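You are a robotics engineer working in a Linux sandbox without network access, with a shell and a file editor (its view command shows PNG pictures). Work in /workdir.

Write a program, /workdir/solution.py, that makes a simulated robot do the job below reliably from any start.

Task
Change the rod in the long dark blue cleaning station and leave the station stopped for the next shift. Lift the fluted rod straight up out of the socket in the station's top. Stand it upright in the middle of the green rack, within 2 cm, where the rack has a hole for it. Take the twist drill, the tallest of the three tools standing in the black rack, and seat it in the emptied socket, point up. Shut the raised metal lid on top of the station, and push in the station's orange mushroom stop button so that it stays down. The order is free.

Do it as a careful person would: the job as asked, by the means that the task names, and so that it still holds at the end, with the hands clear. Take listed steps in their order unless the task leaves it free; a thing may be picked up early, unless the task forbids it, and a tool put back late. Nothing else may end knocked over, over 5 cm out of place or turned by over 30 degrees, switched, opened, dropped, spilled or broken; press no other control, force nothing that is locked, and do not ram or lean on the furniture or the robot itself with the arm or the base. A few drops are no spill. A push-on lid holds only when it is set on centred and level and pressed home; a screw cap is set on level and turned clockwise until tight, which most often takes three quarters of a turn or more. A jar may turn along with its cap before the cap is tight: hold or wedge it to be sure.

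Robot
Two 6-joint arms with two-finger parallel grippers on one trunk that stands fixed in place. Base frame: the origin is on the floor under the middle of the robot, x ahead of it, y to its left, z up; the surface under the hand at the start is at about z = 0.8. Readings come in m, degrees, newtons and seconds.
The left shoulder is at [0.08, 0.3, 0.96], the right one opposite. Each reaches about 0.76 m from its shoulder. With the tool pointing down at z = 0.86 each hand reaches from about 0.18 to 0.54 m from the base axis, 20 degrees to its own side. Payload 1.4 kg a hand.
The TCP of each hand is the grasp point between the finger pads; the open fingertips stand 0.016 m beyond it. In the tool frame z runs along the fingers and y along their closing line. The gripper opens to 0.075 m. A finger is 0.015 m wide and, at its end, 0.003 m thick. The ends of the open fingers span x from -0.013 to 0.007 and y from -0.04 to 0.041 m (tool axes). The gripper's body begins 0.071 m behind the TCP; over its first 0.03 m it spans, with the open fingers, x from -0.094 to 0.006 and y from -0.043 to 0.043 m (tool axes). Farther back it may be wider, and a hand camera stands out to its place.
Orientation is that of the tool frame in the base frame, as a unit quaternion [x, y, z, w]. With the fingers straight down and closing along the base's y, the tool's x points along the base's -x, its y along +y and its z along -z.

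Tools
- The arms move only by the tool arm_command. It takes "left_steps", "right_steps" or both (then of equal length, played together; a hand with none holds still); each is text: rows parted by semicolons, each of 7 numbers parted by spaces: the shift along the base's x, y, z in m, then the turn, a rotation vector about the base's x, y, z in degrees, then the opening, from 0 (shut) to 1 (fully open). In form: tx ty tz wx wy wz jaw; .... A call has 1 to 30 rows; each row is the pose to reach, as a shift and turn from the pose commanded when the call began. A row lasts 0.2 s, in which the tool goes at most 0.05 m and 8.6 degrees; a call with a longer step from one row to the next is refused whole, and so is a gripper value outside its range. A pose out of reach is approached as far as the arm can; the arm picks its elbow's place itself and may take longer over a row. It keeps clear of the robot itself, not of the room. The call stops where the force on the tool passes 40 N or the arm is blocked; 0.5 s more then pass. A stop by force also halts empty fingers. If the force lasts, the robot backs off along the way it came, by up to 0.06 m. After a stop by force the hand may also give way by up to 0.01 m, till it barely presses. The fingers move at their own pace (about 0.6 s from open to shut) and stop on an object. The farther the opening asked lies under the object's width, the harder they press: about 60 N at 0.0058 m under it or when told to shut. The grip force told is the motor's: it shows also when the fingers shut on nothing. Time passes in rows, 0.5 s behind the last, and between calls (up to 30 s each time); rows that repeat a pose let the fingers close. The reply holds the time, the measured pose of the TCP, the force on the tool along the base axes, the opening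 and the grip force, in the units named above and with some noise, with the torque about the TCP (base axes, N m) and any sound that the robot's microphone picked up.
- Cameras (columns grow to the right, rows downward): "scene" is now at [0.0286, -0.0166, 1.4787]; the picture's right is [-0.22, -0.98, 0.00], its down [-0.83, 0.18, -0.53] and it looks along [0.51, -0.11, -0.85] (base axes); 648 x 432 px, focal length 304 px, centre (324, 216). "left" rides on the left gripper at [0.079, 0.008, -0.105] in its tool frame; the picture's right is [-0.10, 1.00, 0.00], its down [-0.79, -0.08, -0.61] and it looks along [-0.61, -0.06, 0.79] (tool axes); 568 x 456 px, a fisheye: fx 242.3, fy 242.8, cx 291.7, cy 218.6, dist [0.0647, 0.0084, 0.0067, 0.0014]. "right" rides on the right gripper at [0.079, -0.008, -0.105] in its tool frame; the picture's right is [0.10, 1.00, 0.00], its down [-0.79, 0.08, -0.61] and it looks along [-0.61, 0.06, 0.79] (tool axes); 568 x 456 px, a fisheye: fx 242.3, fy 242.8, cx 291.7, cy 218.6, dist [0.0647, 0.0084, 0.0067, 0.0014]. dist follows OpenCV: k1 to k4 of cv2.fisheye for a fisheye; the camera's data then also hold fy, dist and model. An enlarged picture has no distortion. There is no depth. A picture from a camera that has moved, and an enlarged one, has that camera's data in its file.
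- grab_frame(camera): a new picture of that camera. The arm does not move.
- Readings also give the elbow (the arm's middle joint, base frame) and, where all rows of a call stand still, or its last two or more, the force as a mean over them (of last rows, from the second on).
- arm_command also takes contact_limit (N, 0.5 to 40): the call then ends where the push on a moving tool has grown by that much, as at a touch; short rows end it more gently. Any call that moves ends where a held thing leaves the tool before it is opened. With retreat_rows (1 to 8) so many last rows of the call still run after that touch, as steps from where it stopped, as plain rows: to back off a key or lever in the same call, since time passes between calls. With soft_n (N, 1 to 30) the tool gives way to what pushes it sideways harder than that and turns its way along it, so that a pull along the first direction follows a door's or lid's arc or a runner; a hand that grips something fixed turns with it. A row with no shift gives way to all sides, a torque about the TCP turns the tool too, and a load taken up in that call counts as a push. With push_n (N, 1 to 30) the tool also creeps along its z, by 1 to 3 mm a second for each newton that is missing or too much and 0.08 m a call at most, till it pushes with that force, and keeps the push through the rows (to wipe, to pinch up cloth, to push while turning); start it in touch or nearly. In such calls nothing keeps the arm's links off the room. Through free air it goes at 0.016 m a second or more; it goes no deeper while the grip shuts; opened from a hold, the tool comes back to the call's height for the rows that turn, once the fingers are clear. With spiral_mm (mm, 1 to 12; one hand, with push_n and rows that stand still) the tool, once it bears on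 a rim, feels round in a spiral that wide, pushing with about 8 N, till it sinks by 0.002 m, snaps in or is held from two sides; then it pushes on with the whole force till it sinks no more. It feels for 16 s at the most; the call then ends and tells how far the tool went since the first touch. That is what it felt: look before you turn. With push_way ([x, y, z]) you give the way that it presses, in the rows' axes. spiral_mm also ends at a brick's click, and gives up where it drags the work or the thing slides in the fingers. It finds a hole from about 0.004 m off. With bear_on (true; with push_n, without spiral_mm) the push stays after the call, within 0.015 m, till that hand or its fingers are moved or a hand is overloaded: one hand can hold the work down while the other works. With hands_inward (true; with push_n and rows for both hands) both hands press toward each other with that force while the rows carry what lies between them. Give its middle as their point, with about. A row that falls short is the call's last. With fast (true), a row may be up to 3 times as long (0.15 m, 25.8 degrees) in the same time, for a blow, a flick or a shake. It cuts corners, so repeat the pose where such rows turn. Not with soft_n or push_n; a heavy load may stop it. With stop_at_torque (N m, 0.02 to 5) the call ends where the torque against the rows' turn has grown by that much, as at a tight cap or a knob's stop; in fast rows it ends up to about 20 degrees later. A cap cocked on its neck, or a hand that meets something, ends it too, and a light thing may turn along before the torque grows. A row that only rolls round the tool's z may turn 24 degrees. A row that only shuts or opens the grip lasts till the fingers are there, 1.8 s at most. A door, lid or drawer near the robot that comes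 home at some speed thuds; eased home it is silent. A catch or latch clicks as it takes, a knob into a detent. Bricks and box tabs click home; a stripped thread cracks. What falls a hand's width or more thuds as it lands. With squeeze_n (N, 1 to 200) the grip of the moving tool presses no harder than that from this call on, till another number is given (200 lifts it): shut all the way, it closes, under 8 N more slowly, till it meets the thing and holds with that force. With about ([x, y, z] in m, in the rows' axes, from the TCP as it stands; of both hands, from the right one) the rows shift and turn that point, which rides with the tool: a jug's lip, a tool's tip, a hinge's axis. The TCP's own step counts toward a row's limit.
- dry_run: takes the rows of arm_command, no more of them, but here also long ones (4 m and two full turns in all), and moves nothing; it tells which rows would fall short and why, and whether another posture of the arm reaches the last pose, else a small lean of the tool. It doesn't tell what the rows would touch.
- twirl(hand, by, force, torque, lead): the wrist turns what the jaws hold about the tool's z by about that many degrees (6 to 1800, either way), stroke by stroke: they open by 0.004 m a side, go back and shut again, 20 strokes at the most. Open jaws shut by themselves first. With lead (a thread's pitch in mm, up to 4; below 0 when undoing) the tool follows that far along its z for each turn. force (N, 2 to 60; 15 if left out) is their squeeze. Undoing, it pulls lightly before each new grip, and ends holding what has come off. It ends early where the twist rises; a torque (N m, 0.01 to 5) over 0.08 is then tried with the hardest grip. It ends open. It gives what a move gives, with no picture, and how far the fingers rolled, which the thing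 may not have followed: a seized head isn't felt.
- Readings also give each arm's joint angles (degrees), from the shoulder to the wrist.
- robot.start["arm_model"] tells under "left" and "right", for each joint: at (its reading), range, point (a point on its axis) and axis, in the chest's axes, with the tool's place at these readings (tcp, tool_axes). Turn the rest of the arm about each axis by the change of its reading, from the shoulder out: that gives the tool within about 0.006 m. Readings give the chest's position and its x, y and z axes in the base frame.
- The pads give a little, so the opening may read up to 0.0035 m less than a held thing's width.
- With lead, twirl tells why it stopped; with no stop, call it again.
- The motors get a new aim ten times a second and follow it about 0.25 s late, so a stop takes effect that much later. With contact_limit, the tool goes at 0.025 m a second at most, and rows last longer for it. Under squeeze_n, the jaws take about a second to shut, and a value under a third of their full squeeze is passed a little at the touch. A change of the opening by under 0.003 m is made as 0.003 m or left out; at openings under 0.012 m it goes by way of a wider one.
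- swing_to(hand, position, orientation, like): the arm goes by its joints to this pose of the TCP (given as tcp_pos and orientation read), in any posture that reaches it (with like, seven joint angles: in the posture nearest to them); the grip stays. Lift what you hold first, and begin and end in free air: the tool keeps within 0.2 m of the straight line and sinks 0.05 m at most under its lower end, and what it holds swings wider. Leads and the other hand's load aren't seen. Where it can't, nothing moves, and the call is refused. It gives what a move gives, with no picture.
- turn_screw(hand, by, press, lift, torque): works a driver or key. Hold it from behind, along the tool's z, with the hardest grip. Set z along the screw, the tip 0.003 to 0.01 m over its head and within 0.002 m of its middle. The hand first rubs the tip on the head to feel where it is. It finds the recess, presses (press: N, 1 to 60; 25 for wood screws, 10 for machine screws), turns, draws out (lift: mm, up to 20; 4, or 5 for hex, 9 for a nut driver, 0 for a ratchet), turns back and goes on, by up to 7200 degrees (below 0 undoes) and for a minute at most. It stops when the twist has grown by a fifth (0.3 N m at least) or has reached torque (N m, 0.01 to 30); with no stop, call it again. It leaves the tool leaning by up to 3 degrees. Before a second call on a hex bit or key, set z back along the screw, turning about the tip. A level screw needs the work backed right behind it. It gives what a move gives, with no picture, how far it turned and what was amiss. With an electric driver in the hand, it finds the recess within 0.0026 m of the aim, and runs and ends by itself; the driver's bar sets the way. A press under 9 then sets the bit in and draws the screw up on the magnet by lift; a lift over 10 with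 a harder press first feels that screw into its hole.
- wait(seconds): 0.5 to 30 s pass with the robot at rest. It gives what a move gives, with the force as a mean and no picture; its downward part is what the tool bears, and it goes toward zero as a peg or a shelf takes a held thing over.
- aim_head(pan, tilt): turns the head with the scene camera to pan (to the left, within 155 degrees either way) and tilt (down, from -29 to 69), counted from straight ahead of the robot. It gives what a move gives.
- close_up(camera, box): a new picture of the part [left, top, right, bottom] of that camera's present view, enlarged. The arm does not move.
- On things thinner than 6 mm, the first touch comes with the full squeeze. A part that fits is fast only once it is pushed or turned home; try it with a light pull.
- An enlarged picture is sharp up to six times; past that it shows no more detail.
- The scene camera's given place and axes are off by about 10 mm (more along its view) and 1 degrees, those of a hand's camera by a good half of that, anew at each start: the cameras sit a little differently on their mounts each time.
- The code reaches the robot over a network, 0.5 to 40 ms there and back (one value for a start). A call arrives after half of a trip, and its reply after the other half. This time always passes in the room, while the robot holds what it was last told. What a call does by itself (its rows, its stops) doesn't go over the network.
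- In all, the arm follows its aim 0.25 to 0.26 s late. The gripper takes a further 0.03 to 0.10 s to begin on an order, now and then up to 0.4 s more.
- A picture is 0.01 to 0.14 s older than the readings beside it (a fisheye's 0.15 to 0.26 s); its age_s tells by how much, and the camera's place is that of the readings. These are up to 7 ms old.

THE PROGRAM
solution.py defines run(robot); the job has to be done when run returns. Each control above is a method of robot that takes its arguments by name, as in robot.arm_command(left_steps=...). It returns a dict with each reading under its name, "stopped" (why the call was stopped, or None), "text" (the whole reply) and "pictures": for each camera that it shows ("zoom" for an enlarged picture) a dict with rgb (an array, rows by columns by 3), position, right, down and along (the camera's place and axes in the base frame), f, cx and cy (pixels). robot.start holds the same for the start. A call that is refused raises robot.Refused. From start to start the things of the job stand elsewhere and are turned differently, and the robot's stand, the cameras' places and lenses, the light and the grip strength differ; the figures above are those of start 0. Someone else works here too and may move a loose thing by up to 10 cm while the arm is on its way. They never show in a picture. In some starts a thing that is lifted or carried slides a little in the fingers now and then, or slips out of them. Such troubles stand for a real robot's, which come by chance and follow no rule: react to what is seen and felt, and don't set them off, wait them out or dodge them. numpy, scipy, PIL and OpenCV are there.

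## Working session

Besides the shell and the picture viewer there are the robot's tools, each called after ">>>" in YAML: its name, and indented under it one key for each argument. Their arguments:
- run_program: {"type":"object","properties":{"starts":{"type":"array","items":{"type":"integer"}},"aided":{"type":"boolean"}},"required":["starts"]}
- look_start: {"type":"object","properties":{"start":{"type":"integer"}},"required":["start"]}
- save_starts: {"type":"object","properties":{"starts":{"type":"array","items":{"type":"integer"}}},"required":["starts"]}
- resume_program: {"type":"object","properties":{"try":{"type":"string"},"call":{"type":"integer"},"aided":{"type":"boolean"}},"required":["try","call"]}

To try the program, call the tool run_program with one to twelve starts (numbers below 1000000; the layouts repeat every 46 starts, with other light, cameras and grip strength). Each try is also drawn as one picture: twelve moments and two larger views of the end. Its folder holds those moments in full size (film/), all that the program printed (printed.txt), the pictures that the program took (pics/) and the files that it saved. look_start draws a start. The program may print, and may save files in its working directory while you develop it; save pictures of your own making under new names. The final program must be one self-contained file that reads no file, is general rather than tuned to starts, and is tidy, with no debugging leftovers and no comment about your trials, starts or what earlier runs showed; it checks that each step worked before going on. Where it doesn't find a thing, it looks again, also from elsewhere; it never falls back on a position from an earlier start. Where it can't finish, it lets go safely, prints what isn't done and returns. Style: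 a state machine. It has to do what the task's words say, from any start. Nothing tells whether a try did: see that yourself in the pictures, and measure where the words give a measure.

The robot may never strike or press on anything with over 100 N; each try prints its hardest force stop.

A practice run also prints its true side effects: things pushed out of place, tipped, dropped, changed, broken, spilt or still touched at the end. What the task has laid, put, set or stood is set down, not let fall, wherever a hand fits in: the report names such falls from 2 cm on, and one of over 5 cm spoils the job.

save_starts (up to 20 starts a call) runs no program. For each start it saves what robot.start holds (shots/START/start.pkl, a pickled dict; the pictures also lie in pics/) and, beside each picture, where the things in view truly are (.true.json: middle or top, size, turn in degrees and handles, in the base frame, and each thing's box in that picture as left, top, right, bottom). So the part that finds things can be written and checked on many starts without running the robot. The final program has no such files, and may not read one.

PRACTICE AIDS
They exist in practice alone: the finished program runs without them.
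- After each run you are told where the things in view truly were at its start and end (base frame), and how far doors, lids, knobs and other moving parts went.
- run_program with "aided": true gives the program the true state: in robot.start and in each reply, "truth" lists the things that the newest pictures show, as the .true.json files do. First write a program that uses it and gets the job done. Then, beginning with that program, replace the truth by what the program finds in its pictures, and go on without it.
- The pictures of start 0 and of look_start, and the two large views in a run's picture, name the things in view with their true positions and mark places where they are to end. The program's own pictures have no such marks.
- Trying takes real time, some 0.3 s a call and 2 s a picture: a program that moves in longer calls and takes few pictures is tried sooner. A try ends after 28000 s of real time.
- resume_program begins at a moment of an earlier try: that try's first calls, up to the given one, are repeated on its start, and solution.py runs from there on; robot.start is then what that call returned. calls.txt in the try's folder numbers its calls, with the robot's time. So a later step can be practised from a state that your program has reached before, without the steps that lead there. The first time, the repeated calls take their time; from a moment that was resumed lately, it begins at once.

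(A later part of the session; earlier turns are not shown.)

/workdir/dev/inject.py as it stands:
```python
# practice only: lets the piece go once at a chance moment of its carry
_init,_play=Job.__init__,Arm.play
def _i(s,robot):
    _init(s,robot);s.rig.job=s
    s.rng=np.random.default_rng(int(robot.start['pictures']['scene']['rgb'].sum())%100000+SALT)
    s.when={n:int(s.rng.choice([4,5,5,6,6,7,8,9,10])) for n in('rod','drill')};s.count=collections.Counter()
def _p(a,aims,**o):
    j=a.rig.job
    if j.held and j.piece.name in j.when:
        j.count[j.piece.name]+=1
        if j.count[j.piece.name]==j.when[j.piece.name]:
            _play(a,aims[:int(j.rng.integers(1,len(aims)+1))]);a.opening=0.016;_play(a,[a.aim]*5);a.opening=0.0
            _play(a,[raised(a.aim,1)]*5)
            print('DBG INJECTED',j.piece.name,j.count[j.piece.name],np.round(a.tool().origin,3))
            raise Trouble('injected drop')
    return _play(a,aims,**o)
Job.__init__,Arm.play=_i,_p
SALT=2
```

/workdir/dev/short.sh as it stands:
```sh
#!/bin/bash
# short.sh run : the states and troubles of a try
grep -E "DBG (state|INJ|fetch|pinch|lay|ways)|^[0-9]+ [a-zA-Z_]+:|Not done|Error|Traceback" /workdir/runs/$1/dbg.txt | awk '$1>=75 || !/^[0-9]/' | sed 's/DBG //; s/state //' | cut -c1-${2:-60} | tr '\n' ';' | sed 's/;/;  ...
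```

>>> run_program:
  starts: [217,213,3,9,14,19,27,33]
  aided: true

```text
start 217: the program ran to its end; ended at 1088 s after 714 calls; force stops 0; side effects: none; picture: runs/040_start217/film.png
truly, at the start (base frame, m): fluted ball-nose rod middle [0.742, 0.311, 0.906], turned 0.0 degrees; finished rod rack middle [0.342, 0.294, 0.817], turned -50.0 degrees; carbide drill middle [0.45, 0.085, 0.852], turned 141.0 degrees; station rod socket top [0.742, 0.311, 0.856], turned 0.0 degrees; demagnetiser lid middle [0.764, 0.26, 0.946], turned to 105.0 degrees (shut 0.0, open 105.0); station emergency stop middle [0.696, -0.087, 0.899], slid to 0.0 (shut 0.0, open 0.006); short end mill middle [0.337, 0.24, 0.844], turned -50.0 degrees; short end mill middle [0.412, 0.123, 0.844], turned 47.0 degrees; green rod tray middle [0.535, 0.424, 0.808], turned 0.0 degrees; incoming rod rack middle [0.45, 0.104, 0.817], turned 0.0 degrees; short end mill middle [0.488, 0.085, 0.844], turned -125.0 degrees; carbide rod blank middle [0.535, -0.108, 0.809], turned -90.0 degrees; grey rod tray middle [0.535, -0.07, 0.808], turned 0.0 degrees; thick end mill middle [0.535, 0.552, 0.81], turned -90.0 degrees; red rod tray middle [0.535, 0.564, 0.808], turned 0.0 degrees; tube cap middle [0.5, -0.615, 0.901], turned 0.0 degrees
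truly, at the end (base frame, m): fluted ball-nose rod middle [0.341, 0.294, 0.858], turned -6.0 degrees; finished rod rack middle [0.342, 0.294, 0.817], turned -50.0 degrees; carbide drill middle [0.742, 0.311, 0.901], turned -137.0 degrees; station rod socket top [0.742, 0.311, 0.856], turned 0.0 degrees; demagnetiser lid middle [0.764, 0.177, 0.874], turned to -0.0 degrees (shut 0.0, open 105.0); station emergency stop middle [0.696, -0.087, 0.893], slid to 0.006 (shut 0.0, open 0.006)
truly, parts that move: demagnetiser lid turns from 0 (shut) to 105 (open) degrees: 105 at the start, -0 to 105 on the way, -0 at the end; station emergency stop slides from 0 (shut) to 6 (open) mm: 0 at the start, 0 to 6 on the way, 6 at the end; gauge lifting lever slides from 0 (shut) to 22 (open) mm: -0 at the start, -0 to -0 on the way, -0 at the end; blow button slides from 0 (shut) to 4 (open) mm: -0 at the start, -0 to -0 on the way, -0 at the end; stop button slides from 0 (shut) to 4 (open) mm: -0 at the start, -0 to -0 on the way, -0 at the end; demag button slides from 0 (shut) to 4 (open) mm: -0 at the start, -0 to -0 on the way, -0 at the end; reset button slides from 0 (shut) to 4 (open) mm: -0 at the start, -0 to -0 on the way, -0 at the end; station power selector turns from 0 (shut) to 60 (open) degrees: 60 at the start, 60 to 60 on the way, 60 at the end
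take_piece: injected drop
fetch_piece: the left arm was stopped: stopped in row 5 (left hand): the held thing left the tool; the commanded pose is now the measured one
fetch_piece: the left arm was stopped: stopped in row 3 (left hand): the held thing left the tool; the commanded pose is now the measured one
lay_piece: the left arm was stopped: stopped in row 17 (left hand): the held thing left the tool; the commanded pose is now the measured one
fetch_piece: the fingers missed the rod
fetch_piece: the fingers missed the rod
fetch_piece: the fingers missed the rod
set_piece: the green rack was lost from view
set_piece: the left arm cannot reach [0.329 0.288 0.956]
set_piece: the rod does not go down in the green rack
set_piece: injected drop

start 213: the program ran to its end; ended at 713 s after 456 calls; force stops 1, the hardest at 40 N; side effects: none; picture: runs/040_start213/film.png
truly, at the start (base frame, m): fluted ball-nose rod middle [0.792, 0.311, 0.906], turned 0.0 degrees; finished rod rack middle [0.285, 0.329, 0.817], turned 85.0 degrees; carbide drill middle [0.336, 0.131, 0.852], turned 141.0 degrees; station rod socket top [0.792, 0.311, 0.856], turned 0.0 degrees; demagnetiser lid middle [0.814, 0.26, 0.946], turned to 105.0 degrees (shut 0.0, open 105.0); station emergency stop middle [0.746, -0.087, 0.899], slid to 0.0 (shut 0.0, open 0.006); short end mill middle [0.326, 0.364, 0.844], turned 85.0 degrees; short end mill middle [0.298, 0.169, 0.844], turned 47.0 degrees; short end mill middle [0.374, 0.131, 0.844], turned -125.0 degrees; incoming rod rack middle [0.336, 0.15, 0.817], turned 0.0 degrees; green rod tray middle [0.421, 0.47, 0.808], turned 0.0 degrees; carbide rod blank middle [0.585, -0.108, 0.809], turned -90.0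 degrees; thick end mill middle [0.421, 0.598, 0.81], turned -90.0 degrees; grey rod tray middle [0.585, -0.07, 0.808], turned 0.0 degrees; red rod tray middle [0.421, 0.61, 0.808], turned 0.0 degrees; tube cap middle [0.55, -0.615, 0.901], turned 0.0 degrees
truly, at the end (base frame, m): fluted ball-nose rod middle [0.286, 0.33, 0.858], turned -53.0 degrees; finished rod rack middle [0.285, 0.329, 0.817], turned 85.0 degrees; carbide drill middle [0.793, 0.311, 0.901], turned -170.0 degrees; station rod socket top [0.792, 0.311, 0.856], turned 0.0 degrees; demagnetiser lid middle [0.814, 0.177, 0.874], turned to -0.0 degrees (shut 0.0, open 105.0); station emergency stop middle [0.746, -0.087, 0.893], slid to 0.006 (shut 0.0, open 0.006); short end mill middle [0.326, 0.364, 0.844], turned 85.0 degrees
truly, parts that move: demagnetiser lid turns from 0 (shut) to 105 (open) degrees: 105 at the start, -0 to 105 on the way, -0 at the end; station emergency stop slides from 0 (shut) to 6 (open) mm: 0 at the start, 0 to 6 on the way, 6 at the end; gauge lifting lever slides from 0 (shut) to 22 (open) mm: -0 at the start, -0 to -0 on the way, -0 at the end; station power selector turns from 0 (shut) to 60 (open) degrees: 60 at the start, 60 to 60 on the way, 60 at the end; blow button slides from 0 (shut) to 4 (open) mm: -0 at the start, -0 to -0 on the way, -0 at the end; stop button slides from 0 (shut) to 4 (open) mm: -0 at the start, -0 to -0 on the way, -0 at the end; demag button slides from 0 (shut) to 4 (open) mm: -0 at the start, -0 to -0 on the way, -0 at the end; reset button slides from 0 (shut) to 4 (open) mm: -0 at the start, -0 to -0 on the way, -0 at the end
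press_button: the stop button did not stay down
set_piece: injected drop
lay_piece: the left arm was stopped: stopped in row 7 (left hand): the held thing left the tool; the commanded pose is now the measured one
set_piece: injected drop
fetch_piece: the left arm was stopped: stopped in row 5 (left hand): the held thing left the tool; the commanded pose is now the measured one
set_piece: the socket was lost from view

start 3: the program ran to its end; ended at 755 s after 505 calls; force stops 0; side effects: none; picture: runs/040_start3/film.png
truly, at the start (base frame, m): fluted ball-nose rod middle [0.742, 0.061, 0.906], turned 0.0 degrees; finished rod rack middle [0.291, 0.109, 0.817], turned 98.0 degrees; carbide drill middle [0.358, -0.119, 0.852], turned 141.0 degrees; station rod socket top [0.742, 0.061, 0.856], turned 0.0 degrees; demagnetiser lid middle [0.764, 0.01, 0.946], turned to 105.0 degrees (shut 0.0, open 105.0); station emergency stop middle [0.696, -0.337, 0.899], slid to 0.0 (shut 0.0, open 0.006); thick end mill middle [0.443, 0.348, 0.81], turned -90.0 degrees; red rod tray middle [0.443, 0.36, 0.808], turned 0.0 degrees; green rod tray middle [0.443, 0.22, 0.808], turned 0.0 degrees; grey rod tray middle [0.535, -0.32, 0.808], turned 0.0 degrees; carbide rod blank middle [0.535, -0.358, 0.809], turned -90.0 degrees; short end mill middle [0.323, 0.152, 0.844], turned 98.0 degrees; short end mill middle [0.396, -0.119, 0.844], turned -125.0 degrees; incoming rod rack middle [0.358, -0.1, 0.817], turned 0.0 degrees; short end mill middle [0.32, -0.081, 0.844], turned 47.0 degrees
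truly, at the end (base frame, m): fluted ball-nose rod middle [0.268, 0.121, 0.858], turned 119.0 degrees; finished rod rack middle [0.268, 0.121, 0.817], turned 97.0 degrees; carbide drill middle [0.742, 0.061, 0.901], turned 175.0 degrees; station rod socket top [0.742, 0.061, 0.856], turned 0.0 degrees; demagnetiser lid middle [0.764, -0.073, 0.874], turned to -0.0 degrees (shut 0.0, open 105.0); station emergency stop middle [0.696, -0.337, 0.893], slid to 0.006 (shut 0.0, open 0.006)
truly, parts that move: demagnetiser lid turns from 0 (shut) to 105 (open) degrees: 105 at the start, -0 to 105 on the way, -0 at the end; station emergency stop slides from 0 (shut) to 6 (open) mm: 0 at the start, 0 to 6 on the way, 6 at the end; station power selector turns from 0 (shut) to 60 (open) degrees: 60 at the start, 60 to 60 on the way, 60 at the end; gauge lifting lever slides from 0 (shut) to 22 (open) mm: -0 at the start, -0 to -0 on the way, -0 at the end; blow button slides from 0 (shut) to 4 (open) mm: -0 at the start, -0 to -0 on the way, -0 at the end; stop button slides from 0 (shut) to 4 (open) mm: -0 at the start, -0 to -0 on the way, -0 at the end; demag button slides from 0 (shut) to 4 (open) mm: -0 at the start, -0 to -0 on the way, -0 at the end; reset button slides from 0 (shut) to 4 (open) mm: -0 at the start, -0 to -0 on the way, -0 at the end
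set_piece: injected drop
set_piece: the rod does not go down in the green rack
put_back: the socket is out of reach with this grasp
set_piece: injected drop

start 9: the program ran to its end; ended at 619 s after 426 calls; force stops 1, the hardest at 40 N; side effects: none; picture: runs/040_start9/film.png
truly, at the start (base frame, m): fluted ball-nose rod middle [0.742, 0.211, 0.906], turned 0.0 degrees; finished rod rack middle [0.377, 0.27, 0.817], turned 25.0 degrees; carbide drill middle [0.45, -0.042, 0.852], turned 141.0 degrees; station rod socket top [0.742, 0.211, 0.856], turned 0.0 degrees; demagnetiser lid middle [0.764, 0.16, 0.946], turned to 105.0 degrees (shut 0.0, open 105.0); station emergency stop middle [0.696, -0.187, 0.899], slid to 0.0 (shut 0.0, open 0.006); short end mill middle [0.427, 0.251, 0.844], turned 25.0 degrees; green rod tray middle [0.535, 0.297, 0.808], turned 0.0 degrees; carbide rod blank middle [0.535, -0.208, 0.809], turned -90.0 degrees; grey rod tray middle [0.535, -0.17, 0.808], turned 0.0 degrees; thick end mill middle [0.535, 0.425, 0.81], turned -90.0 degrees; red rod tray middle [0.535, 0.437, 0.808], turned 0.0 degrees; short end mill middle [0.488, -0.042, 0.844], turned -125.0 degrees; incoming rod rack middle [0.45, -0.023, 0.817], turned 0.0 degrees; short end mill middle [0.412, -0.004, 0.844], turned 47.0 degrees; blow button middle [0.761, -0.222, 0.882], slid to -0.0 (shut 0.0, open 0.004)
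truly, at the end (base frame, m): fluted ball-nose rod middle [0.38, 0.269, 0.858], turned -104.0 degrees; finished rod rack middle [0.38, 0.268, 0.817], turned 25.0 degrees; carbide drill middle [0.742, 0.211, 0.901], turned 2.0 degrees; station rod socket top [0.742, 0.211, 0.856], turned 0.0 degrees; demagnetiser lid middle [0.764, 0.077, 0.874], turned to -0.0 degrees (shut 0.0, open 105.0); station emergency stop middle [0.696, -0.187, 0.893], slid to 0.006 (shut 0.0, open 0.006)
truly, parts that move: demagnetiser lid turns from 0 (shut) to 105 (open) degrees: 105 at the start, -0 to 105 on the way, -0 at the end; station emergency stop slides from 0 (shut) to 6 (open) mm: 0 at the start, 0 to 6 on the way, 6 at the end; blow button slides from 0 (shut) to 4 (open) mm: -0 at the start, -0 to -0 on the way, -0 at the end; gauge lifting lever slides from 0 (shut) to 22 (open) mm: -0 at the start, -0 to -0 on the way, -0 at the end; station power selector turns from 0 (shut) to 60 (open) degrees: 60 at the start, 60 to 60 on the way, 60 at the end; stop button slides from 0 (shut) to 4 (open) mm: -0 at the start, -0 to -0 on the way, -0 at the end; demag button slides from 0 (shut) to 4 (open) mm: -0 at the start, -0 to -0 on the way, -0 at the end; reset button slides from 0 (shut) to 4 (open) mm: -0 at the start, -0 to -0 on the way, -0 at the end
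set_piece: injected drop
set_piece: injected drop
set_piece: the socket is out of reach with this grasp

start 14: the program ran to its end; ended at 488 s after 314 calls; force stops 0; side effects: none; picture: runs/040_start14/film.png
truly, at the start (base frame, m): fluted ball-nose rod middle [0.742, 0.161, 0.906], turned 0.0 degrees; finished rod rack middle [0.411, 0.106, 0.817], turned 73.0 degrees; carbide drill middle [0.45, -0.091, 0.852], turned 141.0 degrees; station rod socket top [0.742, 0.161, 0.856], turned 0.0 degrees; demagnetiser lid middle [0.764, 0.11, 0.946], turned to 105.0 degrees (shut 0.0, open 105.0); station emergency stop middle [0.696, -0.237, 0.899], slid to 0.0 (shut 0.0, open 0.006); carbide rod blank middle [0.535, -0.258, 0.809], turned -90.0 degrees; green rod tray middle [0.535, 0.248, 0.808], turned 0.0 degrees; thick end mill middle [0.535, 0.376, 0.81], turned -90.0 degrees; red rod tray middle [0.535, 0.388, 0.808], turned 0.0 degrees; grey rod tray middle [0.535, -0.22, 0.808], turned 0.0 degrees; short end mill middle [0.458, 0.131, 0.844], turned 73.0 degrees; short end mill middle [0.488, -0.091, 0.844], turned -125.0 degrees; incoming rod rack middle [0.45, -0.072, 0.817], turned 0.0 degrees; short end mill middle [0.412, -0.053, 0.844], turned 47.0 degrees; stop button middle [0.757, -0.211, 0.882], slid to -0.0 (shut 0.0, open 0.004)
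truly, at the end (base frame, m): fluted ball-nose rod middle [0.419, 0.102, 0.858], turned -20.0 degrees; finished rod rack middle [0.42, 0.102, 0.817], turned 74.0 degrees; carbide drill middle [0.742, 0.161, 0.901], turned 110.0 degrees; station rod socket top [0.742, 0.161, 0.856], turned 0.0 degrees; demagnetiser lid middle [0.764, 0.027, 0.874], turned to -0.0 degrees (shut 0.0, open 105.0); station emergency stop middle [0.696, -0.237, 0.893], slid to 0.006 (shut 0.0, open 0.006)
truly, parts that move: demagnetiser lid turns from 0 (shut) to 105 (open) degrees: 105 at the start, -0 to 105 on the way, -0 at the end; station emergency stop slides from 0 (shut) to 6 (open) mm: 0 at the start, 0 to 6 on the way, 6 at the end; stop button slides from 0 (shut) to 4 (open) mm: -0 at the start, -0 to -0 on the way, -0 at the end; station power selector turns from 0 (shut) to 60 (open) degrees: 60 at the start, 60 to 60 on the way, 60 at the end; gauge lifting lever slides from 0 (shut) to 22 (open) mm: -0 at the start, -0 to -0 on the way, -0 at the end; blow button slides from 0 (shut) to 4 (open) mm: -0 at the start, -0 to -0 on the way, -0 at the end; demag button slides from 0 (shut) to 4 (open) mm: -0 at the start, -0 to -0 on the way, -0 at the end; reset button slides from 0 (shut) to 4 (open) mm: -0 at the start, -0 to -0 on the way, -0 at the end
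set_piece: injected drop
take_piece: injected drop

start 19: the program ran to its end; ended at 523 s after 380 calls; force stops 1, the hardest at 40 N; side effects: none; picture: runs/040_start19/film.png
truly, at the start (base frame, m): fluted ball-nose rod middle [0.742, 0.161, 0.906], turned 0.0 degrees; finished rod rack middle [0.368, 0.171, 0.817], turned 151.0 degrees; carbide drill middle [0.45, -0.054, 0.852], turned 141.0 degrees; station rod socket top [0.742, 0.161, 0.856], turned 0.0 degrees; demagnetiser lid middle [0.764, 0.11, 0.946], turned to 105.0 degrees (shut 0.0, open 105.0); station emergency stop middle [0.696, -0.237, 0.899], slid to 0.0 (shut 0.0, open 0.006); short end mill middle [0.353, 0.223, 0.844], turned 151.0 degrees; green rod tray middle [0.535, 0.285, 0.808], turned 0.0 degrees; carbide rod blank middle [0.535, -0.258, 0.809], turned -90.0 degrees; grey rod tray middle [0.535, -0.22, 0.808], turned 0.0 degrees; thick end mill middle [0.535, 0.413, 0.81], turned -90.0 degrees; red rod tray middle [0.535, 0.425, 0.808], turned 0.0 degrees; short end mill middle [0.488, -0.054, 0.844], turned -125.0 degrees; incoming rod rack middle [0.45, -0.035, 0.817], turned 0.0 degrees; short end mill middle [0.412, -0.016, 0.844], turned 47.0 degrees
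truly, at the end (base frame, m): fluted ball-nose rod middle [0.382, 0.165, 0.858], turned -176.0 degrees; finished rod rack middle [0.382, 0.165, 0.817], turned 151.0 degrees; carbide drill middle [0.742, 0.161, 0.901], turned 83.0 degrees; station rod socket top [0.742, 0.161, 0.856], turned 0.0 degrees; demagnetiser lid middle [0.764, 0.027, 0.874], turned to -0.0 degrees (shut 0.0, open 105.0); station emergency stop middle [0.696, -0.237, 0.893], slid to 0.006 (shut 0.0, open 0.006)
truly, parts that move: demagnetiser lid turns from 0 (shut) to 105 (open) degrees: 105 at the start, -0 to 105 on the way, -0 at the end; station emergency stop slides from 0 (shut) to 6 (open) mm: 0 at the start, 0 to 6 on the way, 6 at the end; station power selector turns from 0 (shut) to 60 (open) degrees: 60 at the start, 60 to 60 on the way, 60 at the end; gauge lifting lever slides from 0 (shut) to 22 (open) mm: -0 at the start, -0 to -0 on the way, -0 at the end; blow button slides from 0 (shut) to 4 (open) mm: -0 at the start, -0 to -0 on the way, -0 at the end; demag button slides from 0 (shut) to 4 (open) mm: -0 at the start, -0 to -0 on the way, -0 at the end; reset button slides from 0 (shut) to 4 (open) mm: -0 at the start, -0 to -0 on the way, -0 at the end; stop button slides from 0 (shut) to 4 (open) mm: -0 at the start, -0 to -0 on the way, -0 at the end
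set_piece: injected drop
set_piece: the rod does not go down in the green rack
put_back: the socket is out of reach with this grasp
take_piece: injected drop

start 27: the program ran to its end; ended at 1147 s after 712 calls; force stops 1, the hardest at 40 N; side effects: task rod tipped; task rod on the floor; rack in was pushed out of place; task rod was dropped, not set down; picture: runs/040_start27/film.png
truly, at the start (base frame, m): fluted ball-nose rod middle [0.742, 0.061, 0.906], turned 0.0 degrees; finished rod rack middle [0.29, 0.073, 0.817], turned -78.0 degrees; carbide drill middle [0.259, -0.119, 0.852], turned 141.0 degrees; station rod socket top [0.742, 0.061, 0.856], turned 0.0 degrees; demagnetiser lid middle [0.764, 0.01, 0.946], turned to 105.0 degrees (shut 0.0, open 105.0); station emergency stop middle [0.696, -0.337, 0.899], slid to 0.0 (shut 0.0, open 0.006); thick end mill middle [0.344, 0.348, 0.81], turned -90.0 degrees; red rod tray middle [0.344, 0.36, 0.808], turned 0.0 degrees; green rod tray middle [0.344, 0.22, 0.808], turned 0.0 degrees; grey rod tray middle [0.535, -0.32, 0.808], turned 0.0 degrees; carbide rod blank middle [0.535, -0.358, 0.809], turned -90.0 degrees; short end mill middle [0.297, -0.119, 0.844], turned -125.0 degrees; incoming rod rack middle [0.259, -0.1, 0.817], turned 0.0 degrees; short end mill middle [0.221, -0.081, 0.844], turned 47.0 degrees; short end mill middle [0.261, 0.028, 0.844], turned -78.0 degrees
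truly, at the end (base frame, m): finished rod rack middle [0.292, 0.09, 0.817], turned -88.0 degrees; carbide drill middle [0.292, 0.089, 0.852], turned -98.0 degrees; station rod socket top [0.742, 0.061, 0.856], turned 0.0 degrees; demagnetiser lid middle [0.764, -0.073, 0.874], turned to -0.0 degrees (shut 0.0, open 105.0); station emergency stop middle [0.696, -0.337, 0.893], slid to 0.006 (shut 0.0, open 0.006)
truly, parts that move: demagnetiser lid turns from 0 (shut) to 105 (open) degrees: 105 at the start, -0 to 105 on the way, -0 at the end; station emergency stop slides from 0 (shut) to 6 (open) mm: 0 at the start, 0 to 6 on the way, 6 at the end; station power selector turns from 0 (shut) to 60 (open) degrees: 60 at the start, 60 to 60 on the way, 60 at the end; gauge lifting lever slides from 0 (shut) to 22 (open) mm: -0 at the start, -0 to -0 on the way, -0 at the end; blow button slides from 0 (shut) to 4 (open) mm: -0 at the start, -0 to -0 on the way, -0 at the end; stop button slides from 0 (shut) to 4 (open) mm: -0 at the start, -0 to -0 on the way, -0 at the end; demag button slides from 0 (shut) to 4 (open) mm: -0 at the start, -0 to -0 on the way, -0 at the end; reset button slides from 0 (shut) to 4 (open) mm: -0 at the start, -0 to -0 on the way, -0 at the end
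set_piece: injected drop
fetch_piece: the rod was not made out where it lies
fetch_piece: the rod was not made out where it lies
fetch_piece: the fingers missed the rod
take_piece: the fingers missed the drill
fetch_piece: the left arm cannot reach [0.375 0.05  0.897]
fetch_piece: the drill was not made out where it lies
fetch_piece: the right arm was stopped: stopped in row 2 (right hand): the force on the tool passed its limit at 40 N (the readings are from after the stop); the commanded pose is now the measured one
fetch_piece: the drill was not made out where it lies
fetch_piece: the drill was not made out where it lies
fetch_piece: the drill was not made out where it lies
fetch_piece: the drill was not made out where it lies
fetch_piece: the drill was not made out where it lies
fetch_piece: the fingers missed the drill
fetch_piece: the drill was not made out where it lies
fetch_piece: the left arm cannot reach [0.375 0.05  0.897]
fetch_piece: the fingers missed the drill
fetch_piece: the drill was not made out where it lies
fetch_piece: the fingers missed the drill
fetch_piece: the drill was not made out where it lies
fetch_piece: the drill was not made out where it lies
Not done: the drill is not in the socket.

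start 33: the program ran to its end; ended at 1035 s after 656 calls; force stops 0; side effects: tray wait was pushed out of place; picture: runs/040_start33/film.png
truly, at the start (base frame, m): fluted ball-nose rod middle [0.742, 0.311, 0.906], turned 0.0 degrees; finished rod rack middle [0.342, 0.294, 0.817], turned -50.0 degrees; carbide drill middle [0.45, 0.085, 0.852], turned 141.0 degrees; station rod socket top [0.742, 0.311, 0.856], turned 0.0 degrees; demagnetiser lid middle [0.764, 0.26, 0.946], turned to 105.0 degrees (shut 0.0, open 105.0); station emergency stop middle [0.696, -0.087, 0.899], slid to 0.0 (shut 0.0, open 0.006); short end mill middle [0.337, 0.24, 0.844], turned -50.0 degrees; short end mill middle [0.412, 0.123, 0.844], turned 47.0 degrees; green rod tray middle [0.535, 0.424, 0.808], turned 0.0 degrees; incoming rod rack middle [0.45, 0.104, 0.817], turned 0.0 degrees; short end mill middle [0.488, 0.085, 0.844], turned -125.0 degrees; carbide rod blank middle [0.535, -0.108, 0.809], turned -90.0 degrees; grey rod tray middle [0.535, -0.07, 0.808], turned 0.0 degrees; thick end mill middle [0.535, 0.552, 0.81], turned -90.0 degrees; red rod tray middle [0.535, 0.564, 0.808], turned 0.0 degrees; tube cap middle [0.5, -0.615, 0.901], turned 0.0 degrees
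truly, at the end (base frame, m): fluted ball-nose rod middle [0.343, 0.294, 0.858], turned 164.0 degrees; finished rod rack middle [0.343, 0.294, 0.817], turned -50.0 degrees; carbide drill middle [0.314, -0.106, 0.805], turned 148.0 degrees; station rod socket top [0.742, 0.311, 0.856], turned 0.0 degrees; demagnetiser lid middle [0.764, 0.177, 0.874], turned to -0.0 degrees (shut 0.0, open 105.0); station emergency stop middle [0.696, -0.087, 0.893], slid to 0.006 (shut 0.0, open 0.006)
truly, parts that move: demagnetiser lid turns from 0 (shut) to 105 (open) degrees: 105 at the start, -0 to 105 on the way, -0 at the end; station emergency stop slides from 0 (shut) to 6 (open) mm: 0 at the start, 0 to 6 on the way, 6 at the end; gauge lifting lever slides from 0 (shut) to 22 (open) mm: -0 at the start, -0 to -0 on the way, -0 at the end; station power selector turns from 0 (shut) to 60 (open) degrees: 60 at the start, 60 to 60 on the way, 60 at the end; blow button slides from 0 (shut) to 4 (open) mm: -0 at the start, -0 to -0 on the way, -0 at the end; demag button slides from 0 (shut) to 4 (open) mm: -0 at the start, -0 to -0 on the way, -0 at the end; reset button slides from 0 (shut) to 4 (open) mm: -0 at the start, -0 to -0 on the way, -0 at the end; stop button slides from 0 (shut) to 4 (open) mm: -0 at the start, -0 to -0 on the way, -0 at the end
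set_piece: injected drop
fetch_piece: the left arm was stopped: stopped in row 5 (left hand): the held thing left the tool; the commanded pose is now the measured one
fetch_piece: the rod was not made out where it lies
set_piece: injected drop
set_piece: the left arm was stopped: stopped in row 10 (left hand): the held thing left the tool; the commanded pose is now the measured one
fetch_piece: the drill was not made out where it lies
fetch_piece: the drill was not made out where it lies
fetch_piece: the drill was not made out where it lies
fetch_piece: the left arm cannot reach [0.417 0.322 0.898]
fetch_piece: the drill was not made out where it lies
fetch_piece: the drill was not made out where it lies
fetch_piece: the drill was not made out where it lies
fetch_piece: the drill was not made out where it lies
fetch_piece: the left arm cannot reach [0.417 0.322 0.898]
fetch_piece: the drill was not made out where it lies
fetch_piece: the drill was not made out where it lies
Not done: the drill is not in the socket.
```

```bash
cd /workdir/dev; rm inject.py; bash short.sh 040_start27 110 | cut -c1-3800; echo; cat an16.py; cat pv.py
```

```text
75 take_piece; 91 set_piece; 94 INJECTED rod 5 [0.29  0.088 1.005]; 94 set_piece: injected drop; 94 find_piece; 98 seek_piece; 110 fetch_piece; 110 fetch 2.7 left True [0.363 0.071 0.818] [54.  0. 39.] [-0.91  0.   -0.42] 0.059 [-50.  57.  68.  79. -17. ; 115 fetch_piece: the rod was not made out where it lies; 115 seek_piece; 127 fetch_piece; 127 fetch -5.5 left False [ 0.34  -0.102  0.818] [-47.   0.  -4.] [ 0.94 -0.    0.34] 0.049 [ -43.   60.   59.; 132 fetch_piece: the rod was not made out where it lies; 133 seek_piece; 145 fetch_piece; 145 fetch -9.9 right False [ 0.267 -0.198  0.818] [-47.   0.  -4.] [ 0.94 -0.    0.34] 0.049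 [  6.  22. 127.  ; 149 fetch -9.8 right False [ 0.268 -0.182  0.818] [-47.   0.  -4.] [ 0.94 -0.    0.34] 0.049 [  9.  22. 127.  ; 152 fetch -9.8 right False [ 0.272 -0.181  0.818] [-47.   0.  -4.] [ 0.94 -0.    0.34] 0.049 [  9.  23. 125.  ; 160 pinch 0.0504 [-11.8  26.3  19.1]; 161 fetch_piece: the fingers missed the rod; 166 seek_piece; 180 ways 0.189 0.53 0 [(11, [[0.225, -0.077, 0.92], [0.278, -0.11, 0.842]]), (12, [[0.249, -0.086, 0.838], [0.; 180 fetch_piece; 180 fetch 8.6 left False [ 0.251 -0.093  0.899] [ 29.   0. -24.] [-0.57  0.    0.82] 0.036 [-62.  46.  59.  72; 185 fetch 8.6 left False [ 0.255 -0.094  0.899] [ 29.   0. -24.] [-0.57  0.    0.82] 0.036 [-62.  47.  57.  73; 188 fetch 8.6 left False [ 0.255 -0.092  0.899] [ 29.   0. -24.] [-0.57  0.    0.82] 0.036 [-62.  45.  59.  71; 194 pinch 0.009 [ -2.6  -0.5 -12.2]; 196 lay_piece; 196 lay 26.8 [[0.469, 0.077, 0.821], [0.518, 0.163, 0.806]] [-35.  54.  67.  65. -46. -97.]; 206 seek_piece; 219 ways 0.247 -1.85 0 [(7, [[0.48, 0.09, 0.806], [0.535, 0.174, 0.806]]), (8, [[0.482, 0.094, 0.806], [0.473,; 219 fetch_piece; 219 fetch 19.0 left True [0.499 0.119 0.818] [54.  0. 39.] [-0.91  0.   -0.42] 0.036 [-36.  54.  71.  56. -25.; 224 fetch 19.0 left True [0.498 0.118 0.818] [54.  0. 39.] [-0.91  0.   -0.42] 0.036 [-36.  56.  68.  59. -25.; 227 fetch 19.0 left True [0.496 0.119 0.818] [54.  0. 39.] [-0.91  0.   -0.42] 0.036 [-36.  55.  68.  59. -25.; 233 pinch 0.009 [ 3.1  0.4 -5. ]; 235 set_piece; 279 find_piece; 283 next_part; 283 choose_drill; 302 take_piece; 313 take_piece: the fingers missed the drill; 318 find_piece; 331 seek_piece; 343 fetch_piece; 343 fetch 2.9 left True [0.375 0.05  0.817] [70.  0. 33.] [-0.96  0.   -0.28] 0.059 [-48.  59.  60.  81. -10. ; 343 fetch_piece: the left arm cannot reach [0.375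 0.05  0.897]; 343 seek_piece; 352 fetch_piece; 352 fetch -5.5 left False [ 0.332 -0.072  0.817] [-42.   0.  -2.] [ 0.94 -0.    0.34] 0.049 [ -41.   51.   77.; 358 fetch_piece: the drill was not made out where it lies; 359 seek_piece; 372 fetch_piece; 372 fetch -11.2 right False [ 0.265 -0.175  0.817] [-42.   0.  -2.] [ 0.94 -0.    0.34] 0.059 [  9.  19. 132. ; 377 fetch -10.6 right False [ 0.262 -0.149  0.817] [-42.   0.  -2.] [ 0.94 -0.    0.34] 0.049 [ 28.  35. 106. ; 380 fetch -10.5 right False [ 0.254 -0.154  0.817] [-42.   0.  -2.] [ 0.94 -0.    0.34] 0.049 [ 16.  21. 128. ; 388 fetch_piece: the right arm was stopped: stopped in row 2 (right hand): the force on the tool passed its li; 391 seek_piece; 405 ways 0.066 -0.35 0 [(32, [[0.251, 0.129, 0.812], [0.33, 0.135, 0.852]]), (33, [[0.252, 0.13, 0.81], [0.334; 406 ways 0.166 1.05 0 [(8, [[0.289, 0.08, 0.858], [0.359, 0.095, 0.805]]), (10, [[0.275, 0.076, 0.892], [0.344; 406 fetch_piece; 406 fetch 9.6 left False [0.328 0.088 0.844] [43.  0.  1.] [-0.97  0.    0.26] 0.036 [-27.  44.  83.  70.  13.; 411 fetch 9.3 left False [0.298 0.095 0.886] [42.  0. 28.] [-0.94  0.   -0.34] 0.036 [-17.  -3. 153. -16.  56.; 414 fetch_piece: the drill was not made out where it lies; 414 seek_piece; 427 ways 0.068 -0.65 0 [(32, [[0.251, 0.13, 0.812], [0.33, 0.135, 0.852]]), (33, [[0.252, 0.13, 0.81

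from walk import *
run=sys.argv[1];a,b=int(sys.argv[2]),int(sys.argv[3]);key=sys.argv[4]
st,log=load('/workdir/runs/'+run);last=None
for i in range(a-1,b):
    n,kw,r=log[i]
    if isinstance(r,tuple):continue
    t=r.get('truth') or [];t=t['things'] if isinstance(t,dict) else t
    s=[f"{x['name'][:8]} {x.get('centre')} tilt {x.get('tilt')} yaw {x.get('yaw')}" for x in t if any(k in x['name'] for k in key.split(','))]
    h='right' if 'right' in str(kw) else 'left'
    print(i+1,n[:5],r.get(h+'_tcp_pos'),r.get(h+'_grip_width'),r.get('stopped') or '',s if s!=last else '');last=s
import sys
from walk import *
# pv.py out cols scale run:call ...
out,cols,scale=sys.argv[1],int(sys.argv[2]),float(sys.argv[3]);ims=[];cache={}
for a in sys.argv[4:]:
    run,calls=a.split(':')
    if run not in cache:cache[run]=load('/workdir/runs/'+run)[1]
    for c in calls.split(','):
        n,kw,r=cache[run][int(c)-1]
        for cam,p in unpack(r)['pictures'].items():
            im=np.ascontiguousarray(p['rgb'][...,::-1]);s=scale*570/im.shape[1];im=cv2.resize(im,None,fx=s,fy=s,interpolation=cv2.INTER_AREA)
            cv2.putText(im,f'{run}:{c}',(4,14),0,0.45,(0,255,255),1);ims.append(im)
H=max(i.shape[0] for i in ims);W=max(i.shape[1] for i in ims)
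sheet=np.zeros((H*((len(ims)+cols-1)//cols),W*cols,3),np.uint8)
for k,i in enumerate(ims):sheet[k//cols*H:k//cols*H+i.shape[0],k%cols*W:k%cols*W+i.shape[1]]=i
cv2.imwrite('/workdir/'+out,sheet)
```

View /workdir/runs/040_start27/film.png

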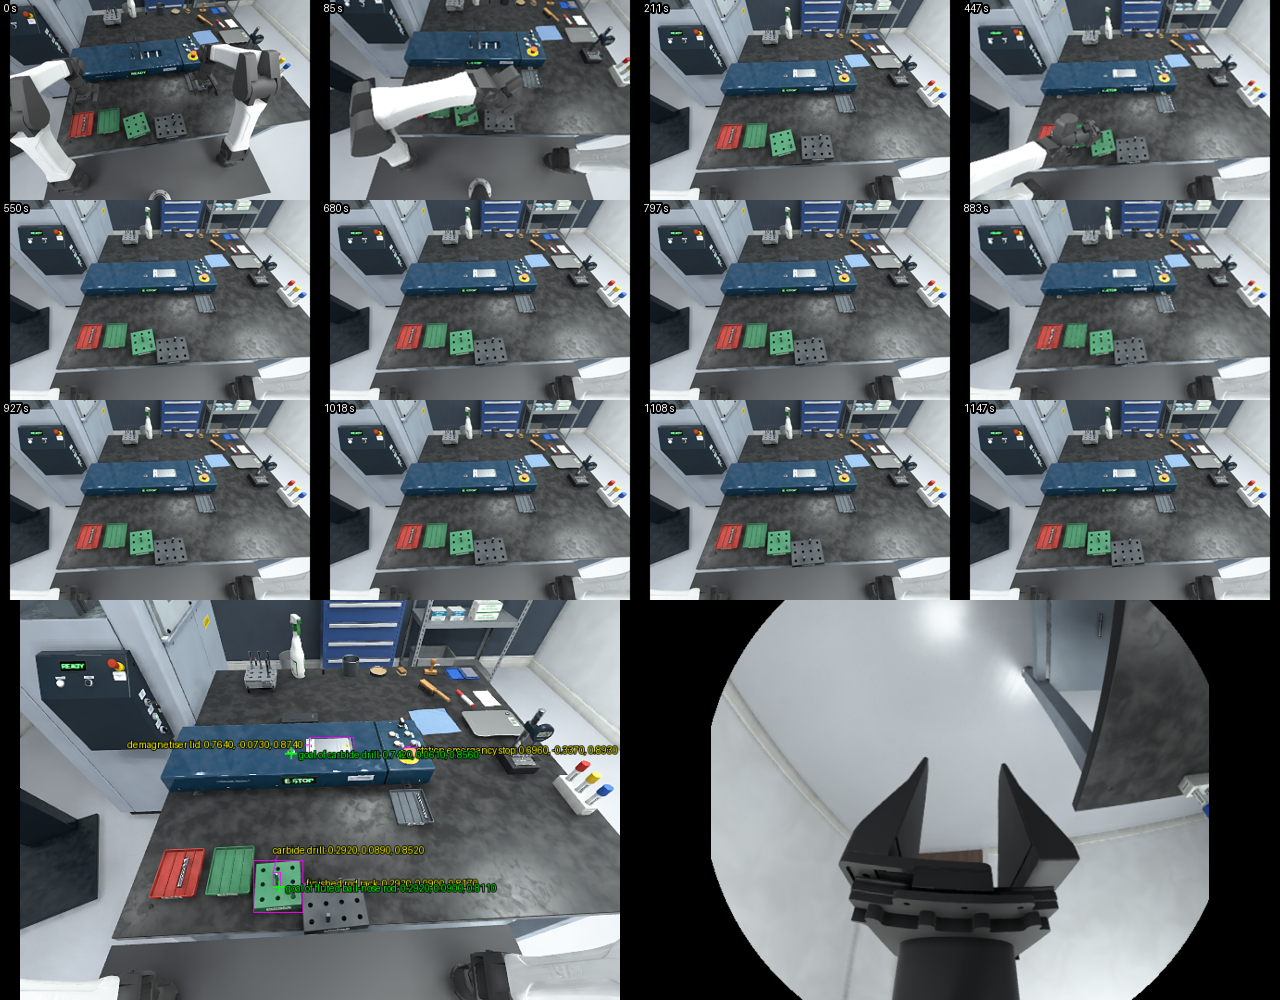

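```bash
cd /workdir/dev; grep -E "DBG (bars|bar |new|ways)" ../runs/040_start27/dbg.txt | head -22 | cut -c1-170; echo; bash short.sh 040_start33 90 | cut -c1-3000; echo; grep -E "DBG (bars|bar |new|ways)" ../runs/040_start33/dbg.txt | tail -32 | cut -c1-170
```

```text
115 DBG bars [(0, 0.154, 0, -0.1)]
115 DBG bar [[0.369, 0.039, 0.806], [0.347, 0.137, 0.806]]
132 DBG bars [(0, 0.108, 0, 0.3)]
132 DBG bar [[0.324, -0.172, 0.805], [0.32, -0.072, 0.806]]
149 DBG bars [(0, 0.219, 0, -1.35)]
149 DBG bar [[0.215, -0.175, 0.806], [0.315, -0.176, 0.806]]
152 DBG bars [(0, 0.237, 0, -1.43)]
152 DBG bar [[0.22, -0.176, 0.805], [0.32, -0.174, 0.806]]
179 DBG new [[0.253, -0.087, 0.8], [0.286, -0.113, 0.8]] 6 False
180 DBG ways 0.189 0.53 0 [(11, [[0.225, -0.077, 0.92], [0.278, -0.11, 0.842]]), (12, [[0.249, -0.086, 0.838], [0.246, -0.096, 0.937]])]
185 DBG bars [(11, 0.244, -78, 0.69), (12, 0.15, 100, 0.15), (13, 0.224, -75, 0.31), (18, 0.124, -1, 0.55), (23, 0.21, -80, 0.59), (24, 0.144, 99, 0.12)]
185 DBG bar [[0.23, -0.078, 0.92], [0.282, -0.112, 0.842]]
188 DBG bars [(0, 0.229, -77, 0.63)]
188 DBG bar [[0.231, -0.073, 0.92], [0.281, -0.112, 0.843]]
218 DBG new [[0.474, 0.095, 0.8], [0.523, 0.17, 0.8]] 6 False
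219 DBG ways 0.247 -1.85 0 [(7, [[0.48, 0.09, 0.806], [0.535, 0.174, 0.806]]), (8, [[0.482, 0.094, 0.806], [0.473, 0.148, 0.889]])]
224 DBG bars [(7, 0.313, 0, -1.64), (8, 0.044, 81, -2.69), (9, 0.285, -22, -1.12), (11, 0.305, -12, -1.69), (14, 0.037, 84, 2.83), (17, 0.056, 76, -2.68)]
224 DBG bar [[0.481, 0.089, 0.806], [0.531, 0.175, 0.806]]
227 DBG bars [(0, 0.308, 0, -1.66)]
227 DBG bar [[0.479, 0.089, 0.806], [0.53, 0.176, 0.806]]
358 DBG bars [(0, 0.093, 0, 0.25)]
358 DBG bar [[0.315, -0.145, 0.805], [0.308, -0.056, 0.805]]

79 take_piece; 93 set_piece; 106 INJECTED rod 10 [0.354 0.293 0.944]; 106 set_piece: injected drop; 106 find_piece; 117 seek_piece; 130 ways 0.266 1.65 0 [(5, [[0.35, 0.294, 0.839], [0.433, 0.238, 0.839]]), (8, [[0.352, 0.; 130 fetch_piece; 130 fetch 16.0 left False [0.413 0.252 0.851] [70.  0. 33.] [-0.96  0.   -0.28] 0.036 [-13; 135 fetch 16.0 left False [0.407 0.252 0.851] [70.  0. 33.] [-0.96  0.   -0.28] 0.036 [-13; 138 fetch 16.0 left False [0.405 0.251 0.851] [70.  0. 33.] [-0.96  0.   -0.28] 0.036 [-13; 144 pinch 0.0094 [ 1.2  0.  -9.4]; 146 fetch_piece: the left arm was stopped: stopped in row 5 (left hand): the held thing le; 146 seek_piece; 160 ways 0.279 1.71 0 [(2, [[0.356, 0.3, 0.839], [0.434, 0.236, 0.839]]), (7, [[0.357, 0.2; 160 fetch_piece; 160 fetch 16.0 left False [0.415 0.252 0.851] [70.  0. 33.] [-0.96  0.   -0.28] 0.036 [-14; 165 fetch 16.0 left False [0.412 0.25  0.851] [70.  0. 33.] [-0.96  0.   -0.28] 0.036 [-14; 168 fetch 16.0 left False [0.411 0.248 0.851] [70.  0. 33.] [-0.96  0.   -0.28] 0.036 [-15; 174 pinch 0.0094 [  0.4   2.  -11.2]; 176 lay_piece; 176 lay 28.0 [[0.284, 0.442, 0.805], [0.334, 0.528, 0.805]] [ 43.  46.  83.  66.   5. -17.; 184 seek_piece; 196 ways 0.348 2.01 0 [(5, [[0.293, 0.435, 0.805], [0.342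, 0.522, 0.805]]), (9, [[0.291, 0; 196 fetch_piece; 196 fetch 18.8 left True [0.325 0.492 0.818] [54.  0. 39.] [-0.91  0.   -0.42] 0.036 [ 42.; 200 fetch 19.0 left True [0.314 0.497 0.818] [54.  0. 39.] [-0.91  0.   -0.42] 0.036 [ 44.; 203 fetch_piece: the rod was not made out where it lies; 203 seek_piece; 215 ways 0.302 2.1 0 [(4, [[0.343, 0.417, 0.805], [0.409, 0.493, 0.805]]), (10, [[0.341, 0; 215 fetch_piece; 215 fetch 16.0 left True [0.393 0.475 0.818] [70.  0. 33.] [-0.96  0.   -0.28] 0.036 [ 32.; 219 fetch 16.0 left True [0.384 0.48  0.818] [70.  0. 33.] [-0.96  0.   -0.28] 0.036 [ 33.; 222 fetch 16.0 left True [0.383 0.481 0.818] [70.  0. 33.] [-0.96  0.   -0.28] 0.036 [ 33.; 228 pinch 0.0091 [-3.1  2.1 -4. ]; 230 set_piece; 287 find_piece; 291 next_part; 291 choose_drill; 306 take_piece; 320 set_piece; 331 INJECTED drill 10 [0.749 0.309 0.967]; 331 set_piece: injected drop; 331 find_piece; 335 seek_piece; 347 ways 0.238 -1.41 0 [(3, [[0.655, 0.343, 0.88], [0.734, 0.3, 0.88]]), (17, [[0.648, 0.3; 347 fetch_piece; 347 fetch 8.6 left False [0.682 0.329 0.89 ] [-26.   0.  54.] [ 0.57 -0.   -0.82] 0.036 [ ; 351 fetch 8.9 left False [0.668 0.341 0.892] [-31.   0.  47.] [ 0.71 -0.   -0.71] 0.036 [ ; 354 fetch 8.6 left False [0.678 0.334 0.89 ] [-26.   0.  54.] [ 0.57 -0.   -0.82] 0.036 [1; 360 pinch 0.0088 [ 1.2  0.9 -5.3]; 362 lay_piece; 362 lay 26.8 [[0.316, -0.183, 0.806], [0.36, -0.107, 0.82]] [-48.  51.  71.  40.  43.  66.; 371 seek_piece; 384 ways 0.288 1.97 0 [(4, [[0.316, -0.177, 0.806], [0.362, -0.1, 0.806]]), (7, [[0.317, -; 384 fetch_piece; 384 fetch 19.0 left True [ 0.35  -0.12   0.818] [54.  0. 39.] [-0.91  0.   -0.42] 0.036 [ ; 389 fetch 19.0 left True [ 0.35  -0.128  0.818] [54.  0. 39.] [-

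563 DBG bar [[0.479, 0.176, 0.806], [0.39, 0.175, 0.806]]
574 DBG new [[0.291, -0.109, 0.8], [0.412, -0.227, 0.8]] 6 False
575 DBG ways 0.075 -0.5 0 [(57, [[0.308, -0.123, 0.82], [0.358, -0.179, 0.866]]), (57, [[0.307, -0.122, 0.822], [0.353, -0.176, 0.875]])]
575 DBG new [[0.583, -0.028, 0.8], [0.583, -0.125, 0.8]] 6 False
576 DBG ways 0.111 -0.24 3 [(6, [[0.587, -0.028, 0.806], [0.587, -0.117, 0.806]]), (10, [[0.586, -0.027, 0.806], [0.579, -0.115, 0.816]])]
582 DBG bars [(6, 0.05, 0, 1.73), (10, 0.045, 8, 1.27), (11, 0.044, 18, 1.44), (13, 0.04, 27, 1.78), (14, 0.044, -7, 1.59), (18, 0.043, -16, 1.87)]
582 DBG bar [[0.63, -0.028, 0.806], [0.63, -0.117, 0.806]]
595 DBG new [[0.291, -0.108, 0.8], [0.412, -0.227, 0.8]] 6 False
596 DBG ways 0.077 -0.52 0 [(57, [[0.308, -0.122, 0.82], [0.358, -0.18, 0.866]]), (58, [[0.307, -0.122, 0.822], [0.353, -0.176, 0.875]])]
596 DBG new [[0.583, -0.027, 0.8], [0.583, -0.124, 0.8]] 6 False
597 DBG ways 0.111 -0.06 4 [(6, [[0.587, -0.027, 0.806], [0.587, -0.116, 0.806]]), (11, [[0.586, -0.027, 0.806], [0.579, -0.115, 0.816]])]
603 DBG bars [(6, 0.049, 0, 1.62), (11, 0.047, 8, 1.39), (11, 0.047, 18, 1.69), (14, 0.044, 27, 1.72), (14, 0.045, -7, 1.95), (18, 0.044, -17, 1.83)]
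603 DBG bar [[0.63, -0.027, 0.806], [0.63, -0.116, 0.806]]
616 DBG new [[0.291, -0.108, 0.8], [0.412, -0.227, 0.8]] 6 False
617 DBG ways 0.074 -0.53 0 [(57, [[0.308, -0.122, 0.82], [0.358, -0.18, 0.866]]), (58, [[0.307, -0.122, 0.822], [0.353, -0.176, 0.875]])]
617 DBG new [[0.583, -0.027, 0.8], [0.583, -0.125, 0.8]] 6 False
618 DBG ways 0.111 -0.07 5 [(7, [[0.587, -0.028, 0.806], [0.587, -0.117, 0.806]]), (11, [[0.587, -0.027, 0.806], [0.579, -0.115, 0.816]])]
618 DBG new [[0.689, -0.039, 0.8], [0.688, -0.094, 0.8]] 0 False
627 DBG new [[0.291, -0.109, 0.8], [0.412, -0.227, 0.8]] 6 False
628 DBG ways 0.077 -0.51 0 [(57, [[0.308, -0.122, 0.82], [0.358, -0.18, 0.866]]), (57, [[0.307, -0.122, 0.822], [0.353, -0.176, 0.875]])]
628 DBG new [[0.583, -0.028, 0.8], [0.583, -0.126, 0.8]] 6 False
629 DBG ways 0.112 -0.31 5 [(7, [[0.587, -0.029, 0.806], [0.587, -0.118, 0.806]]), (11, [[0.587, -0.028, 0.806], [0.579, -0.116, 0.816]])]
629 DBG new [[0.689, -0.039, 0.8], [0.688, -0.096, 0.8]] 0 False
634 DBG bars [(0, 0.131, 0, 0.68)]
634 DBG bar [[0.511, 0.064, 0.805], [0.513, 0.153, 0.806]]
648 DBG new [[0.291, -0.109, 0.8], [0.412, -0.227, 0.8]] 6 False
649 DBG ways 0.076 -0.48 0 [(57, [[0.308, -0.123, 0.82], [0.358, -0.18, 0.866]]), (57, [[0.307, -0.122, 0.822], [0.353, -0.176, 0.875]])]
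649 DBG new [[0.583, -0.126, 0.8], [0.583, -0.028, 0.8]] 6 False
650 DBG ways 0.113 0.27 5 [(7, [[0.587, -0.118, 0.806], [0.587, -0.029, 0.806]]), (12, [[0.579, -0.116, 0.816], [0.587, -0.028, 0.806]])]
650 DBG new [[0.689, -0.039, 0.8], [0.688, -0.096, 0.8]] 0 False
654 DBG bars [(0, 0.112, 0, -0.2)]
654 DBG bar [[0.479, 0.176, 0.806], [0.39, 0.176, 0.806]]
```

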